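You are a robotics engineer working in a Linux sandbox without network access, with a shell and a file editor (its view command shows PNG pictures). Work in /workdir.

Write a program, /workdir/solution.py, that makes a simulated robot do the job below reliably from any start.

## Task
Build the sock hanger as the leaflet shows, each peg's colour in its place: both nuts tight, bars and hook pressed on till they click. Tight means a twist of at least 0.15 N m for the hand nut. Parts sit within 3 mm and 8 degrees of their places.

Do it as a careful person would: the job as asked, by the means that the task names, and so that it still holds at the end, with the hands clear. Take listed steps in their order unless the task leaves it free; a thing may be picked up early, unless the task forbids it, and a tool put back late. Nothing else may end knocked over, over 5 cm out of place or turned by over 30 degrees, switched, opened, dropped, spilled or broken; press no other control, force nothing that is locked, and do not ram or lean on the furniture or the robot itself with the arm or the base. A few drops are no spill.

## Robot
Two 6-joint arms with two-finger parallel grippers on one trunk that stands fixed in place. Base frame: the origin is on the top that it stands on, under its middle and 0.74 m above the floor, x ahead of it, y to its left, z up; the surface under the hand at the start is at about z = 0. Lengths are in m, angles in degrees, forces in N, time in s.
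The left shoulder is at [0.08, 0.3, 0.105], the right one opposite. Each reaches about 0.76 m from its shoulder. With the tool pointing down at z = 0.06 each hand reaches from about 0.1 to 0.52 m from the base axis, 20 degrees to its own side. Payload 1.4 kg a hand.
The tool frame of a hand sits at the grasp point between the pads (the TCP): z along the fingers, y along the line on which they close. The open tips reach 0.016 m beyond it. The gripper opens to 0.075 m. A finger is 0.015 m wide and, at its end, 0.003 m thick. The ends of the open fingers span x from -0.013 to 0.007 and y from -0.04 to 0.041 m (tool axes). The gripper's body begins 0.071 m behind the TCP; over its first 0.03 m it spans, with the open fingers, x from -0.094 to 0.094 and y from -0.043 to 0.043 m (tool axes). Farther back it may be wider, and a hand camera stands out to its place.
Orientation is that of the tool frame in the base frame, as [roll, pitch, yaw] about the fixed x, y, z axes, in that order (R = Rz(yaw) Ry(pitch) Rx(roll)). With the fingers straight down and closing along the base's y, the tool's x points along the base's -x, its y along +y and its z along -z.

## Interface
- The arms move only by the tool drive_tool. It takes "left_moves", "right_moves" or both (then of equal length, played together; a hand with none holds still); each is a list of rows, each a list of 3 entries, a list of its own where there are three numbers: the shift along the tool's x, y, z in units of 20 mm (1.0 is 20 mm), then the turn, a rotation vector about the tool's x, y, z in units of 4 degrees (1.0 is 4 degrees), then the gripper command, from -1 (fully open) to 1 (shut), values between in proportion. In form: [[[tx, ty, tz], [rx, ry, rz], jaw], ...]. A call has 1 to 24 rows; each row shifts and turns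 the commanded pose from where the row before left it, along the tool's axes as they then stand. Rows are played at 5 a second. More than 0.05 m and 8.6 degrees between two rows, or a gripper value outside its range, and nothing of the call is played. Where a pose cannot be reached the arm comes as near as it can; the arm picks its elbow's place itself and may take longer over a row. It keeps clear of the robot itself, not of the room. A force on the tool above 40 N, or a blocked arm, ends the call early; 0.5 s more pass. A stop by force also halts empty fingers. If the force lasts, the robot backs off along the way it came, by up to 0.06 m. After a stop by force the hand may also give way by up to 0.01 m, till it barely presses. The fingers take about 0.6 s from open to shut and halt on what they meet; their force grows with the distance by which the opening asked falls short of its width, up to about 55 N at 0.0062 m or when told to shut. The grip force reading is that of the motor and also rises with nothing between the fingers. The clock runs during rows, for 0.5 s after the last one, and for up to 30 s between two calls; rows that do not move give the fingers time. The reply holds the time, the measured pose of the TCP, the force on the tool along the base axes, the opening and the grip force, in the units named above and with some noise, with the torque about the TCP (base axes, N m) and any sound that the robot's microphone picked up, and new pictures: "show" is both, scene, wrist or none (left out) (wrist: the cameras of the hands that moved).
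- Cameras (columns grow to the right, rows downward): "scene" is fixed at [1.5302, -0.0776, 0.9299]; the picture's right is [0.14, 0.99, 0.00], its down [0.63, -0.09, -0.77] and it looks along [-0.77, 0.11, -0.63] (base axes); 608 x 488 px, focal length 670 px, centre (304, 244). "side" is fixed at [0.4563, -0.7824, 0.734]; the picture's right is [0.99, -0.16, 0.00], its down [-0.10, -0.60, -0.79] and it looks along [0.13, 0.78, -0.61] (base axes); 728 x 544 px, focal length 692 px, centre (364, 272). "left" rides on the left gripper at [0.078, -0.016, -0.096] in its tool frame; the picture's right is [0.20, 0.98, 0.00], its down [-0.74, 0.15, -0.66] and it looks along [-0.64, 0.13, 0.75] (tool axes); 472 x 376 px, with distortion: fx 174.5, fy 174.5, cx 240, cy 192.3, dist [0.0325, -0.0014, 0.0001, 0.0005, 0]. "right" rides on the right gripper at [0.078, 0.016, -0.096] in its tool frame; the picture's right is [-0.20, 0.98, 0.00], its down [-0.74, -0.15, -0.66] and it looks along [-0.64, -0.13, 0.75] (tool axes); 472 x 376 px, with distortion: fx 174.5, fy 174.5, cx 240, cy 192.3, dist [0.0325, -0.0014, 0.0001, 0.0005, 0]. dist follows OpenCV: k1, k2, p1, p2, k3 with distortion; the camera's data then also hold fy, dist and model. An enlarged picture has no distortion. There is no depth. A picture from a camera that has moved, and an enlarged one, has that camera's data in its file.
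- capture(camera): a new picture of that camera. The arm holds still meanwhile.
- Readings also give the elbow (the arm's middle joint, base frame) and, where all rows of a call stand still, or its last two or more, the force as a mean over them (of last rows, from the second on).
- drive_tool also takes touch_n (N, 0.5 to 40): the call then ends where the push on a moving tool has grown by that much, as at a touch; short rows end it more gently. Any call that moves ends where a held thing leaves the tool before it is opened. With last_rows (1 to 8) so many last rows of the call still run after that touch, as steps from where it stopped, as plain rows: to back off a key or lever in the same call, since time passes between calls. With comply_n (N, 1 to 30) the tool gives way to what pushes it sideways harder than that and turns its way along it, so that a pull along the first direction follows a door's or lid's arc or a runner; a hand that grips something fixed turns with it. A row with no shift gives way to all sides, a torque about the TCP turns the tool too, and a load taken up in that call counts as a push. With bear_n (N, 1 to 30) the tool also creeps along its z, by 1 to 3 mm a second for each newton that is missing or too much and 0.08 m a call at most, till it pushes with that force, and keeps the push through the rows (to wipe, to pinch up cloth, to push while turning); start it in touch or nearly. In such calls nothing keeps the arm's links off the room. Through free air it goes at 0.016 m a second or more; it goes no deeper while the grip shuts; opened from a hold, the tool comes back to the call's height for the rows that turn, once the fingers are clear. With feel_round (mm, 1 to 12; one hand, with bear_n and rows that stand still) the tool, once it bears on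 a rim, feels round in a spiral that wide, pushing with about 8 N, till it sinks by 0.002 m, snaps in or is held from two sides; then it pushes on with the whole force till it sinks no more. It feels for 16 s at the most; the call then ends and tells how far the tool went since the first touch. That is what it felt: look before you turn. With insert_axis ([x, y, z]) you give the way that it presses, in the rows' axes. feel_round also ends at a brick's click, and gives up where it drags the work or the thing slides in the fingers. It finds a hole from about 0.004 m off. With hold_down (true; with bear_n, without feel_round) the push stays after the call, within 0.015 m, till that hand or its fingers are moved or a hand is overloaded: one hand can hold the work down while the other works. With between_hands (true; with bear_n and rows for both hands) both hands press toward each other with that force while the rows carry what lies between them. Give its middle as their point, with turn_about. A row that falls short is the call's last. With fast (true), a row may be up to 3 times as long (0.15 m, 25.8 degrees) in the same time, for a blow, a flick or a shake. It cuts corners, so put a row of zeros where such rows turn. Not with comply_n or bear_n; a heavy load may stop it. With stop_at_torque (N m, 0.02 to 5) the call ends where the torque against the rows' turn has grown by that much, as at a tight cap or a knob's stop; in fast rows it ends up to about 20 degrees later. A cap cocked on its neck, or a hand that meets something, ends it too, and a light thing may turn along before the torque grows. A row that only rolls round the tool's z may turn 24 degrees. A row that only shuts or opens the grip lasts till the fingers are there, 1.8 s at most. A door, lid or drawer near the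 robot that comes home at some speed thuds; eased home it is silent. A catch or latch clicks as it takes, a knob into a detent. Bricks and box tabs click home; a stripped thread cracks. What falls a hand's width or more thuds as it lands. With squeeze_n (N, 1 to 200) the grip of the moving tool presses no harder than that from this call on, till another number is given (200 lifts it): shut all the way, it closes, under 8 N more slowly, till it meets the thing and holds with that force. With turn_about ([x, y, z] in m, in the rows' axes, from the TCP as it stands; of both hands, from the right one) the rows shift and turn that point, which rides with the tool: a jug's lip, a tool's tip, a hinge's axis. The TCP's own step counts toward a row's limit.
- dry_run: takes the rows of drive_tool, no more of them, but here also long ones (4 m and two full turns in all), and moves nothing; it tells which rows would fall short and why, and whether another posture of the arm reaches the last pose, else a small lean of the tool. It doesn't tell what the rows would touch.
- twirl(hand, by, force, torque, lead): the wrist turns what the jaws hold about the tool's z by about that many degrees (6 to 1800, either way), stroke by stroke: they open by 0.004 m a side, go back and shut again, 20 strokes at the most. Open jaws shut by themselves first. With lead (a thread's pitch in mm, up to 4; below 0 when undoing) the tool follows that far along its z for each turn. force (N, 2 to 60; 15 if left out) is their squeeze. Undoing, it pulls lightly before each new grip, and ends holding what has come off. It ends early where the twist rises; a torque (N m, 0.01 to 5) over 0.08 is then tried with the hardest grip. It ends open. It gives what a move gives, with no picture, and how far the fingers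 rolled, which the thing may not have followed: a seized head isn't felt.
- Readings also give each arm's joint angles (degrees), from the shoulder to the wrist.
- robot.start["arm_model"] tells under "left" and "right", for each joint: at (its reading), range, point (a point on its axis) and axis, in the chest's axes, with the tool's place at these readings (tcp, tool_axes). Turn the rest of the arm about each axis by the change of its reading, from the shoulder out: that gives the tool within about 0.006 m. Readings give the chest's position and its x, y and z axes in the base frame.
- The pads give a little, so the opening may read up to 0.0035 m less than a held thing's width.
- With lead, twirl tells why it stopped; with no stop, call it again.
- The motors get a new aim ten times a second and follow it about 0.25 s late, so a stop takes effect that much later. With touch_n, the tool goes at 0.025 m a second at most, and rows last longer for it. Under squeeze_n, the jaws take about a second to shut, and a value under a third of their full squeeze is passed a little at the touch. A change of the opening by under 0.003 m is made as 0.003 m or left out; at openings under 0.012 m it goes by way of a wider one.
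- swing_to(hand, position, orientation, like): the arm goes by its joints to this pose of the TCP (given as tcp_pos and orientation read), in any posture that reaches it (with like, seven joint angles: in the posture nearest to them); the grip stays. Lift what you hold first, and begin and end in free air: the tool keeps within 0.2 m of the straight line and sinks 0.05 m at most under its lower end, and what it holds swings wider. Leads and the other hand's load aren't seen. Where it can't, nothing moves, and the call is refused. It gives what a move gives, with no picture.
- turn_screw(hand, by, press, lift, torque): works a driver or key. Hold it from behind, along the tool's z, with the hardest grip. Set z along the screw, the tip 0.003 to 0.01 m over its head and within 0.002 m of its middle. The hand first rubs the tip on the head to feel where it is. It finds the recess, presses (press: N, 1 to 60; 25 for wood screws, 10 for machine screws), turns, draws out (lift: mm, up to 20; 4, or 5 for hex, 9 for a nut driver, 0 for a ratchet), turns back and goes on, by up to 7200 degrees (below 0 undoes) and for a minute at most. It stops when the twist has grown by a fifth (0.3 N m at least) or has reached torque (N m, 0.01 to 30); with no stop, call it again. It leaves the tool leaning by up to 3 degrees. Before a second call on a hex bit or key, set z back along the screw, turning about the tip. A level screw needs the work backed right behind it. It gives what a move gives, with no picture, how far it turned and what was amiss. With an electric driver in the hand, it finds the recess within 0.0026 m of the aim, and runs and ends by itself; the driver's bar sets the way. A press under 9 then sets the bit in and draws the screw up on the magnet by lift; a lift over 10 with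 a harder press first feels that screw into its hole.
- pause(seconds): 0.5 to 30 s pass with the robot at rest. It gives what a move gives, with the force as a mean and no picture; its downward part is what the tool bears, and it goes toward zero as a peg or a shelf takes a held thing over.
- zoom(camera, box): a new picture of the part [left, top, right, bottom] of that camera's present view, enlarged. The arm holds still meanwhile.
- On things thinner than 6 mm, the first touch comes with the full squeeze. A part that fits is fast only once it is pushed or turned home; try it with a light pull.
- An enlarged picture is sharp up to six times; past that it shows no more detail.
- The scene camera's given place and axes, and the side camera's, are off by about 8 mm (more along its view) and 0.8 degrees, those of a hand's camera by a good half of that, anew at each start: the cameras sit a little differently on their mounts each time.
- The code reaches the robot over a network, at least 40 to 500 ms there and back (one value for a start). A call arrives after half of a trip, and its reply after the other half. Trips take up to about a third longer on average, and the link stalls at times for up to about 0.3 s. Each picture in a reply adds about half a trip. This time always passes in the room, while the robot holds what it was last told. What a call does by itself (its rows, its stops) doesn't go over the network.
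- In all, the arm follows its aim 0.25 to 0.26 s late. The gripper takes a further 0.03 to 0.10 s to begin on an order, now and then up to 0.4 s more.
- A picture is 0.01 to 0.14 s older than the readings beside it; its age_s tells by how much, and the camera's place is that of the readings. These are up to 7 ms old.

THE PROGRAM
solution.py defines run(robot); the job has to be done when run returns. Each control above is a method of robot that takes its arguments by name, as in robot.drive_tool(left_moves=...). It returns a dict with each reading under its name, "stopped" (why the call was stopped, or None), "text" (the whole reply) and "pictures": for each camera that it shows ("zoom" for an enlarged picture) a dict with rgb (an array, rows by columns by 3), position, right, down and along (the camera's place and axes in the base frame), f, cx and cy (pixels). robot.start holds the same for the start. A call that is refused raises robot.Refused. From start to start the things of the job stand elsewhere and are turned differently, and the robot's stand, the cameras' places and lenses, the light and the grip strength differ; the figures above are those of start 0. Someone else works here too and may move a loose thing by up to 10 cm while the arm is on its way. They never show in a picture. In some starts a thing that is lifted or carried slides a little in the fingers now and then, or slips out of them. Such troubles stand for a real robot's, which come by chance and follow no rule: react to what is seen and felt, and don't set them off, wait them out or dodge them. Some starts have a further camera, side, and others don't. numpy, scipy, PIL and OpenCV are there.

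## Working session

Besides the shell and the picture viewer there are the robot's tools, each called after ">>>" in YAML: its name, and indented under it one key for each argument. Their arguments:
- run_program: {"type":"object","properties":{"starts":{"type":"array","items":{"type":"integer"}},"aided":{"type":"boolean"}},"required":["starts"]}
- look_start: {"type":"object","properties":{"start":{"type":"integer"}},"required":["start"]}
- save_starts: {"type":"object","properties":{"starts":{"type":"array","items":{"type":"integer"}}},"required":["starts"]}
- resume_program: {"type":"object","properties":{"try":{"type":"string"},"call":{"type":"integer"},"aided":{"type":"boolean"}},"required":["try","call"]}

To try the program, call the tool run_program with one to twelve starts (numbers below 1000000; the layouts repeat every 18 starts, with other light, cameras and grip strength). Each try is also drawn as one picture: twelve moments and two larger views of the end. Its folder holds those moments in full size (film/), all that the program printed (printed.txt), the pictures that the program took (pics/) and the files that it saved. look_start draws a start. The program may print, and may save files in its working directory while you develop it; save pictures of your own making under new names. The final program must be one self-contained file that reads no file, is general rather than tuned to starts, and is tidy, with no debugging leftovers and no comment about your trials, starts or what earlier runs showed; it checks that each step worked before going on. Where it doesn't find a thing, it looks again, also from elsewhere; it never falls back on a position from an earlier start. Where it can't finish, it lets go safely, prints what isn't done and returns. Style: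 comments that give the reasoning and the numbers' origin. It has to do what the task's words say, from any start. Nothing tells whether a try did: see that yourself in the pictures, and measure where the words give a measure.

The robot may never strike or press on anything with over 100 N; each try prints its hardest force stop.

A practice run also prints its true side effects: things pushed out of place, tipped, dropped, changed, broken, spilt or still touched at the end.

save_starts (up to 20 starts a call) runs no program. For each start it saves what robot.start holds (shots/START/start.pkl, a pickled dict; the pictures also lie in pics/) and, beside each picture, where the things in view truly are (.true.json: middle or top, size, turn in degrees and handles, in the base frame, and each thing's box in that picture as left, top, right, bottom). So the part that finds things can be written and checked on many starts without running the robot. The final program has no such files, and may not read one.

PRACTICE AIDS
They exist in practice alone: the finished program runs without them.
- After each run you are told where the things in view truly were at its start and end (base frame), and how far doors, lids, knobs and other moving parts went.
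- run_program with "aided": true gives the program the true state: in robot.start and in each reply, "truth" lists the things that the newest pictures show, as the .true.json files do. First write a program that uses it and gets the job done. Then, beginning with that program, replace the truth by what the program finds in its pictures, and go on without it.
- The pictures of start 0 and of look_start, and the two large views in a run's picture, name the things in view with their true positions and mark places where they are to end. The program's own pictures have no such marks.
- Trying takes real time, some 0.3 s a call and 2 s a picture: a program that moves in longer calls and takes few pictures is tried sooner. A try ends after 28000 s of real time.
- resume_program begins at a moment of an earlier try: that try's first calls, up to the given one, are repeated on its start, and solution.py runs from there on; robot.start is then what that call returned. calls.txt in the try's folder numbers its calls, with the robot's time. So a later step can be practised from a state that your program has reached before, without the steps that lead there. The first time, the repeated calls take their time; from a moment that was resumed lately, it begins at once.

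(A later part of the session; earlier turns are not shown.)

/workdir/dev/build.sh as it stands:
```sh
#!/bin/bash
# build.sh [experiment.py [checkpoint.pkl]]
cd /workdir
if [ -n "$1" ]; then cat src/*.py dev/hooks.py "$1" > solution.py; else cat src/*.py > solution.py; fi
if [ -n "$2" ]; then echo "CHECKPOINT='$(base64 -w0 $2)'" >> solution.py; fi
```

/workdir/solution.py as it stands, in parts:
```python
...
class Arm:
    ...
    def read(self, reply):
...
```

```bash
cd /workdir; ls; ls -la solution.py src dev | head -100; cat dev/e29.py; cat dev/e28.py
```

```text
dev
pics
runs
shots
solution.py
src
start0
view
-rw-r--r-- 1 agent agent 154565 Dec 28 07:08 solution.py

dev:
total 456
drwxr-xr-x 6 agent agent  4096 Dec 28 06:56 .
drwxr-xr-x 9 agent agent  4096 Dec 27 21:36 ..
-rw-r--r-- 1 agent agent  1445 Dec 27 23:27 an17.py
-rw-r--r-- 1 agent agent   943 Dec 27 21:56 an5.py
-rw-r--r-- 1 agent agent 37245 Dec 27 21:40 ba.pkl
-rw-r--r-- 1 agent agent  5255 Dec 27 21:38 ba.py
-rw-r--r-- 1 agent agent   689 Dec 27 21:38 ba0.py
-rw-r--r-- 1 agent agent 37091 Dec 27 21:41 ba2.pkl
-rw-r--r-- 1 agent agent   973 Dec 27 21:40 ba2.py
-rw-r--r-- 1 agent agent  1032 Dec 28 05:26 bias.py
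-rwxr-xr-x 1 agent agent   248 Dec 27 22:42 build.sh
-rw-r--r-- 1 agent agent  1577 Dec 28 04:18 calib.py
-rw-r--r-- 1 agent agent   864 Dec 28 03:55 calls.py
-rw-r--r-- 1 agent agent  1278 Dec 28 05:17 drift.py
-rw-r--r-- 1 agent agent  2480 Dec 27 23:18 e10.py
-rw-r--r-- 1 agent agent  2234 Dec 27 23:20 e11.py
-rw-r--r-- 1 agent agent   670 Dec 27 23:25 e12.py
-rw-r--r-- 1 agent agent  1246 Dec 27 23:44 e13.py
-rw-r--r-- 1 agent agent   944 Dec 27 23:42 e14.py
-rw-r--r-- 1 agent agent   990 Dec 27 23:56 e15.py
-rw-r--r-- 1 agent agent  1209 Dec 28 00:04 e16.py
-rw-r--r-- 1 agent agent   927 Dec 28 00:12 e17.py
-rw-r--r-- 1 agent agent  1074 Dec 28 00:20 e18.py
-rw-r--r-- 1 agent agent   402 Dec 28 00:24 e19.py
-rw-r--r-- 1 agent agent  1247 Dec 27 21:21 e2.py
-rw-r--r-- 1 agent agent  2037 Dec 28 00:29 e20.py
-rw-r--r-- 1 agent agent  2329 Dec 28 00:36 e21.py
-rw-r--r-- 1 agent agent    59 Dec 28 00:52 e22.py
-rw-r--r-- 1 agent agent    63 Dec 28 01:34 e23.py
-rw-r--r-- 1 agent agent  1351 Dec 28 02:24 e24.py
-rw-r--r-- 1 agent agent   231 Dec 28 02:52 e25.py
-rw-r--r-- 1 agent agent    70 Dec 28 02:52 e26.py
-rw-r--r-- 1 agent agent   139 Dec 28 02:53 e27.py
-rw-r--r-- 1 agent agent    73 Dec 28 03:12 e28.py
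-rw-r--r-- 1 agent agent  2809 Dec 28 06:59 e29.py
-rw-r--r-- 1 agent agent  2349 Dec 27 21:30 e3.py
-rw-r--r-- 1 agent agent   824 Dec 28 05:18 e30.py
-rw-r--r-- 1 agent agent   407 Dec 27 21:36 e4.py
-rw-r--r-- 1 agent agent  1931 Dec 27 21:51 e5.py
-rw-r--r-- 1 agent agent   848 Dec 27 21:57 e6.py
-rw-r--r-- 1 agent agent  1185 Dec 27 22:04 e7.py
-rw-r--r-- 1 agent agent  3125 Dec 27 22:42 e8.py
-rw-r--r-- 1 agent agent   782 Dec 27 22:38 e9.py
-rw-r--r-- 1 agent agent   385 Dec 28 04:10 ed.py
-rw-r--r-- 1 agent agent  1294 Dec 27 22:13 env.py
-rw-r--r-- 1 agent agent  2506 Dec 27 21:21 explib.py
-rw-r--r-- 1 agent agent  2880 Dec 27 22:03 feas.py
-rw-r--r-- 1 agent agent  1084 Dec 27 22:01 fing.pkl
-rw-r--r-- 1 agent agent  1488 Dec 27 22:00 fing0.py
-rw-r--r-- 1 agent agent  3895 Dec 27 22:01 fing1.py
-rw-r--r-- 1 agent agent  2216 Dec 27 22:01 gba.py
-rw-r--r-- 1 agent agent  8262 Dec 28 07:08 hooks.py
-rw-r--r-- 1 agent agent   787 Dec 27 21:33 jlog.py
-rw-r--r-- 1 agent agent  2020 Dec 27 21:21 kin0.py
-rw-r--r-- 1 agent agent  1743 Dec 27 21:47 leaf.py
-rw-r--r-- 1 agent agent  1964 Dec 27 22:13 leaf2.py
-rw-r--r-- 1 agent agent  3038 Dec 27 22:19 leaflets.pkl
-rw-r--r-- 1 agent agent  1921 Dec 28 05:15 lg.py
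-rw-r--r-- 1 agent agent  4410 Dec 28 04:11 mock.py
-rw-r--r-- 1 agent agent  5617 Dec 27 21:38 model.py
-rw-r--r-- 1 agent agent   860 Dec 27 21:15 montage.py
-rw-r--r-- 1 agent agent   571 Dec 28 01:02 off.py
-rw-r--r-- 1 agent agent   560 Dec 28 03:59 pecks.py
-rwxr-xr-x 1 agent agent   389 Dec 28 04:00 pk.sh
-rw-r--r-- 1 agent agent   747 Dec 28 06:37 pp.py
-rw-r--r-- 1 agent agent   463 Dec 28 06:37 reads.py
-rw-r--r-- 1 agent agent  2769 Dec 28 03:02 replay.py
-rw-r--r-- 1 agent agent  2500 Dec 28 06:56 right.py
-rw-r--r-- 1 agent agent  1728 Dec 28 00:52 sim.py
-rw-r--r-- 1 agent agent   939 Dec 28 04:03 snaps.py
drwxr-xr-x 2 agent agent  4096 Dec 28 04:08 src_038
drwxr-xr-x 2 agent agent  4096 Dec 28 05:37 src_039
drwxr-xr-x 2 agent agent  4096 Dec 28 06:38 src_041
drwxr-xr-x 2 agent agent  4096 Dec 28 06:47 src_042
-rw-r--r-- 1 agent agent   986 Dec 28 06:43 strokes.py
-rw-r--r-- 1 agent agent   504 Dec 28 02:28 sv.py
-rw-r--r-- 1 agent agent  1625 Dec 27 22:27 t1.py
-rw-r--r-- 1 agent agent   904 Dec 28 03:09 t10.py
-rw-r--r-- 1 agent agent   754 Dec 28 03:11 t11.py
-rw-r--r-- 1 agent agent   730 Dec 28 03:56 t12.py
-rw-r--r-- 1 agent agent  1723 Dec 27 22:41 t2.py
-rw-r--r-- 1 agent agent  1258 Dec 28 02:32 t3.py
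-rw-r--r-- 1 agent agent   915 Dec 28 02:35 t4.py
-rw-r--r-- 1 agent agent  1747 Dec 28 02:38 t5.py
-rw-r--r-- 1 agent agent  1092 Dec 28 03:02 t6.py
-rw-r--r-- 1 agent agent   682 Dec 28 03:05 t7.py
-rw-r--r-- 1 agent agent   526 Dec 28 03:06 t8.py
-rw-r--r-- 1 agent agent   962 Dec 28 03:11 t9.py
-rwxr-xr-x 1 agent agent   160 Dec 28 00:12 tr.sh
-rw-r--r-- 1 agent agent   489 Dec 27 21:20 tri.py
-rw-r--r-- 1 agent agent  2788 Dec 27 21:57 xlib.py

src:
total 168
drwxr-xr-x 2 agent agent  4096 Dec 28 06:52 .
drwxr-xr-x 9 agent agent  4096 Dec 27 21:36 ..
# full run with deliberate drops, to exercise the recovery
def main(rb):
    c=Job(rb); rb.cell=c
    rng=np.random.default_rng(int(abs(sum(rb.start['right_tcp_pos'])*1e5))+SEED); state={'jaw':None,'done':set()}
    P={'bar':.3,'post':.4,'nut':.3,'hook':.7,'blue':.4,'yellow':.4,'red':.4}
    _attach=Handling.attach; _play=Arm.play; _bring=Handling.bring; _tighten=Job.tighten
    def attach(self,arm,part,hold):
        _attach(self,arm,part,hold)
        if id(part) not in state['done'] and rng.random()<P.get(part.name,0):
            state[id(part)]=(arm.hand.T[:3,3].copy(),rng.uniform(*((.05,.13) if part.name in COLOURS else (.025,.1))))
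        state['done'].add(id(part))
    class R:
        Refused=rb.Refused
        def __init__(s,k,jaw): s.k,s.jaw=k,jaw
        def swing_to(s,**kw): return rb.swing_to(**kw)
        def drive_tool(s,**kw):
            for key in kw:
                if key.endswith('_moves'):
                    for row in kw[key][-2:]: row[2]=s.jaw
            return rb.drive_tool(**kw)
    def play(self,aims,**o):
        p=self.load; doom=state.get(id(p)); aims=list(aims)
        if doom and len(aims)>1:
            d=np.linalg.norm((self.base()@self.kin.tool(np.array([q+self.bend(q) for q in aims])))[:,:3,3]-doom[0],axis=1)
            if d.max()>doom[1]:
                k=int(np.argmax(d>doom[1])); del state[id(p)]; jaw=1-2*(self.held+.012)/FULL_OPENING
                self.robot=R(k,jaw)
                try: _play(self,aims[:k+2],**o)
                finally: self.robot=rb
                self.jaw=jaw; self.load=None; p.T,p.parent=p.world(),ROOM; self.bear()
                say('DROP',p.name,round(doom[1]*1e3),(pose_step(c.tray.T,p.T)[:3]*1e3).round())
                raise Trouble(f'the {p.name} was let fall')
        return _play(self,aims,**o)
    def bring(self,parts,ends):
        try: return _bring(self,parts,ends)
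        except Trouble as t:
            say('LOST',t)
            if parts[0].name not in COLOURS: raise
    def tighten(self,nut):
        if real: return _tighten(self,nut)
        self.fast.add(nut)
    real=rng.random()<.5
    Handling.attach,Arm.play,Handling.bring,Job.tighten=attach,play,bring,tighten
    N='ready read parked staged loose bars post nut1 nut2 blue yellow red over back hook end'.split()
    if type(rb.r).__name__=='Mock':
        c=known_survey(rb); c.colours=COLOURS; left,right=c.arms; N=N[2:]
        left.slide(shift(z=0.04) @ left.hand.T); right.slide(shift(0, -0.01, 0.03) @ right.hand.T); c.rest(right)
    for n in N:
        try: stages(c,n,n)
        except Trouble as t:
            say('GAVE UP',n,t)
            if n in('ready','read','parked','loose'): raise
    say('summary',[l.split('] ')[1][:40] for l in LINES if 'DROP' in l or 'LOST' in l or 'GAVE' in l])
SEED=0
run=guarded(main,1)
def main(rb):
    c=Job(rb); rb.cell=c
    stages(c)
run=guarded(main,2)
```

```bash
cd /workdir; dev/build.sh dev/e29.py; python3 -c "import ast;ast.parse(open('solution.py').read())"; tail -5 solution.py; cat dev/hooks.py
```

```text
            say('GAVE UP',n,t)
            if n in('ready','read','parked','loose'): raise
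    say('summary',[l.split('] ')[1][:40] for l in LINES if 'DROP' in l or 'LOST' in l or 'GAVE' in l])
SEED=0
run=guarded(main,1)


# ================= DEV HOOKS =================
import pickle,time,traceback
np.set_printoptions(precision=2,suppress=True,linewidth=190)
LOG=[]; FITS=[]; MMD=np.array([1e3]*3+[1/DEG]*3)
KIT=pose(rot_z(-45*DEG),(0.5165,-0.0075,0))
def at(u,v,z,a=0): return KIT@pose(rot_z(a*DEG),np.array([u,v,z])*MM)
def kp(u,v,z,heading,tilt,roll=0): return KIT@pose(pointing(heading*DEG,tilt*DEG,roll*DEG),np.array([u,v,z])*MM)
class Spy:
    me=None
    def __init__(s,robot): s.r=robot; s.start=robot.start; s.Refused=robot.Refused; s.n=0; s.t=robot.start.get('time',0); s.note={}; Spy.me=s; s.cell=None
    def __getattr__(s,name):
        if name.startswith('__'): raise AttributeError(name)
        f=getattr(s.r,name)
        def g(**kw):
            r=f(**kw); s.n+=1; s.t=r.get('time',s.t)
            rec={k:v for k,v in r.items() if k!='pictures'}
            rec['pictures']={c:{k:v for k,v in p.items() if k!='rgb'} for c,p in (r.get('pictures') or {}).items()}
            for p in (r.get('pictures') or {}).values(): p['call']=s.n
            LOG.append((s.n,name,kw,rec,dict(s.note,wall=time.time())))
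            if r.get('stopped'): say('STOPPED',name,r['stopped'])
            extra=[k for k in r if k not in KNOWN and name!='zoom']
            extra=[k for k in extra if not k.startswith('stop')]
            if extra: say('EXTRA',{k:r[k] for k in extra})
            return r
        return g
    def save(s):
        pickle.dump(({k:v for k,v in s.start.items() if k!='pictures'},LOG,FITS),open('log.pkl','wb'))
KNOWN={'stopped','text','time','pictures','chest position','chest axes','truth'}|{h+'_'+k for h in('left','right') for k in('tcp_pos','orientation','wrist_force','wrist_torque','grip_width','grasp_force','joint angles','elbow','mean force')}|{h+" joints allow a turn about the tool's z of" for h in('left','right')}
LINES=[]
def say(*a):
    LINES.append(f'[{Spy.me.n} {Spy.me.t:.0f}s] '+' '.join(str(x) for x in a))
_vinit=View.__init__
def _vi(self,picture,eye):
    _vinit(self,picture,eye); self.call=picture.get('call',0); self.pic={k:v for k,v in picture.items() if k!='rgb'}
View.__init__=_vi
_solve=Fit.solve
def _fs(self,tries=1):
    t=time.process_time(); _solve(self,tries)
    FITS.append(dict(n=Spy.me.n,views=[(v.call,v.pic,v.eye.world()) for v in self.views],bodies=[(b.name,b.world(),b in self.bodies,b in self.free) for b in self.scene],
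        sup={(v.call,self.scene.index(b)):(float(h.mean()) if len(h) else 0,len(h)) for (v,b),h in self.matched.items()},free=[(f.name,f.world(),np.sqrt(np.diag(self.cov_of(f)))) for f in self.free],strayed=self.strayed(),
        arms={a.side:(a.q.copy(),a.hand.T.copy(),a.camera.frame.T.copy(),a.width) for a in Spy.me.cell.arms} if Spy.me.cell else {},cpu=time.process_time()-t,note=dict(Spy.me.note)))
    st=self.strayed().reshape(-1,6)*MMD
    say('fit',len(FITS)-1,'%.2f/%d'%self.support()+('' if self.agrees() else ' BAD'+str([round(self.support(None,v)[0],2) for v in self.views]))+(' x%d'%tries if tries>1 else ''),' '.join(f'{f.name or "cam"}:{np.linalg.norm(x[:3]):.1f},{np.linalg.norm(x[3:]):.1f}'+('(%.2f/%d)'%self.support(f) if f.shape is not None else '') for f,x in zip(self.free,st)),'cpu%.1f'%FITS[-1]['cpu'])
    return self
Fit.solve=_fs
def guarded(fn,tail=25):
    def run(robot):
        rb=Spy(robot)
        try: fn(rb)
        except Exception: say(traceback.format_exc()[-900:])
        finally:
            rb.save(); open('trace.txt','w').write('\n'.join(LINES)+'\n'); print('\n'.join(LINES[-tail:] if tail else [l for l in LINES if '] fit ' not in l][-12:]))
    return run
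ROW=[['blue','yellow','yellow','blue','blue'],['yellow','red','blue','yellow','red']]
def known_survey(rb):
    c=TOP()(rb); rb.cell=c
    c.tray=c.add('tray',KIT.copy()); c.spine=c.add('spine',at(0,0,88))
    for i in range(4): c.add('bar',at(222.7+41*i,0,20))
    for r in (0,1):
        for i in range(5): c.add(ROW[r][i],at(RACK_ROWS[r],46*(i-2),76))
    c.add('nut',at(30,100,8)); c.add('nut',at(-30,100,8)); c.add('post',at(-335.3,55,8,90)); c.add('hook',at(-335.2,-85,8))
    for t in c.things[1:]: t.T=inv(KIT)@t.T; t.parent=c.tray
    V=[View(rb.start['pictures'][k.name],k.frame) for k in c.fixed]; refs=list(c.things)
    c.leaflet=L=c.add('leaflet',at(-74,-173,0)); L.cov=spread((12,8,.01),(.01,.01,5))
    for v in V: c.keep(Fit([v],refs,c.scene(),[v.eye]).solve())
    best=None
    for a in (-8,-4,0,4,8):
        for u in (-60,-75,-90):
            L.T=at(u,-175,0,a); L.cov=spread((6,6,.01),(.01,.01,2)); f=Fit(V,[L],c.scene(),[L]); _solve(f); s=f.support()[0]
            if best is None or s>best[0]: best=(s,L.T)
    L.T=best[1]; say('leaflet',round(best[0],2),pose_step(KIT,L.T)*MMD)
    return c
def who(c,a,q,w,load=None):
    S=c.scene(); g0=c.gaps(a,q[None],w,ignore=S,load=load,reach=.03).min(); out={'own':round(g0*1e3,1)} if g0<.0299 else {}
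    for b in S:
        g=c.gaps(a,q[None],w,ignore=[x for x in S if x is not b],load=load,reach=.03).min()
        if g<g0-1e-6: out[b.name+str(S.index(b))]=round(g*1e3,1)
    return {k:float(v) for k,v in out.items()}
_route=Cell.route
def _rt(self,arm,goal,opening,*a):
    t=time.process_time()
    try:
        r=_route(self,arm,goal,opening,*a)
        for q in (arm.joints(),goal) if r is None else (): say('noroute',q/DEG,who(self,arm,q,opening,arm.load))
        return r
    finally:
        if time.process_time()-t>2: say('route cpu %.1f'%(time.process_time()-t))
Cell.route=_rt
import io,base64,zlib
def _shared():
    d={'shape:'+k:v for k,v in SHAPES.items()}; d.update({'fs%d'%k:v for k,v in FINGER_SHAPES.items()}); d.update({'ls%d'%k:v for k,v in enumerate(LINK_SHAPES)})
    d.update(foot=FOOT_SHAPE,trunk=TRUNK_SHAPE,robot=Spy.me,room=ROOM,unknown=UNKNOWN_SHAPE); d.update({'cls:'+k:v for k,v in globals().items() if isinstance(v,type) and v.__module__==Cell.__module__}); return d
def checkpoint(c,name):
    ids={id(v):k for k,v in _shared().items()}
    class P(pickle.Pickler):
        def persistent_id(s,o): return ids.get(id(o))
    f=io.BytesIO(); P(f,4).dump((Spy.me.n,c)); open(f'cp_{name}.pkl','wb').write(zlib.compress(f.getvalue())); say('checkpoint',name)
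def restore(rb):
    sh=_shared()
    class U(pickle.Unpickler):
        def persistent_load(s,k): return sh[k]
    rb.n,c=U(io.BytesIO(zlib.decompress(base64.b64decode(CHECKPOINT)))).load(); rb.cell=c
    for a in c.arms:
        if len(a.errors)==24:
            C=np.diag(np.r_[np.zeros(18),(.5*a.SLACK_SIZE)**2,np.zeros(6)]); ix=np.r_[0:18,24:30]; C[np.ix_(ix,ix)]=a.cov; a.cov=C; a.errors=np.r_[a.errors[:18],a.SLACK_SIZE,a.errors[18:]]; a.slack=np.zeros(6)
    c.__class__=TOP()
    for t in c.things[1:]:
        if t.parent is None: t.parent=ROOM
    c.tray.parent=ROOM; c.arms[1].kin.low[0]=-48*DEG
    if not hasattr(c,'leaflet_home'): c.leaflet_home=None
    if not hasattr(c,'fast'): c.fast=set(); c.colours=COLOURS
    if not hasattr(c,'ends'): c.ends={t:[Station(t.parent,pose(rot_z(k*math.pi),t.T[:3,3]*(1,1,t.name!='bar')),.01,.003) for k in (0,1)] for t in c.things if t.parent not in (ROOM,c.tray)}
    for a in c.arms:
        a.held=getattr(a,'held',0); a.extremes=np.concatenate([a.palm.shape.solids[0].corners[4:], a.palm.shape.solids[-1].corners[::2]])
        if not hasattr(a,'first_cov'): a.first_cov=np.diag(a.ERROR_SIZES**2)
        if not hasattr(a,'lag_var'): a.lag,a.lag_var,a.seen_at,a.strayed=a.LAG.copy(),np.tile(0.3*a.BAND,(2,1))**2,a.q,0.0
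    if type(rb.r).__name__=='Mock': rb.r.adopt(c)
    return c
def TOP(): return globals().get('Job') or Handling
def names(c,n): return [t for t in c.things if t.name==n]
def truth(rb,name):
    for e in LOG[::-1]:
        if 'truth' in e[3]: return [t for t in e[3]['truth'] if name in str(t.get('name'))]

def tilt(T): return round(math.degrees(math.acos(-T[2,2]))),round(math.degrees(math.atan2(T[1,2],T[0,2]))),(apply(T,(.006,0,.016))*1e3).round()

def stages(c,first=None,last=None,skip=()):
    N='ready read parked staged loose bars post nut1 nut2 blue yellow red over back hook end'.split(); S=[(n,f) for n,(w,f) in zip(N,c.steps())]
    for n,f in S[N.index(first) if first else 0:N.index(last)+1 if last else None]:
        if n not in skip: t=time.process_time(); f(); checkpoint(c,n); say('cpu',round(time.process_time()-t))
HM=[]
```

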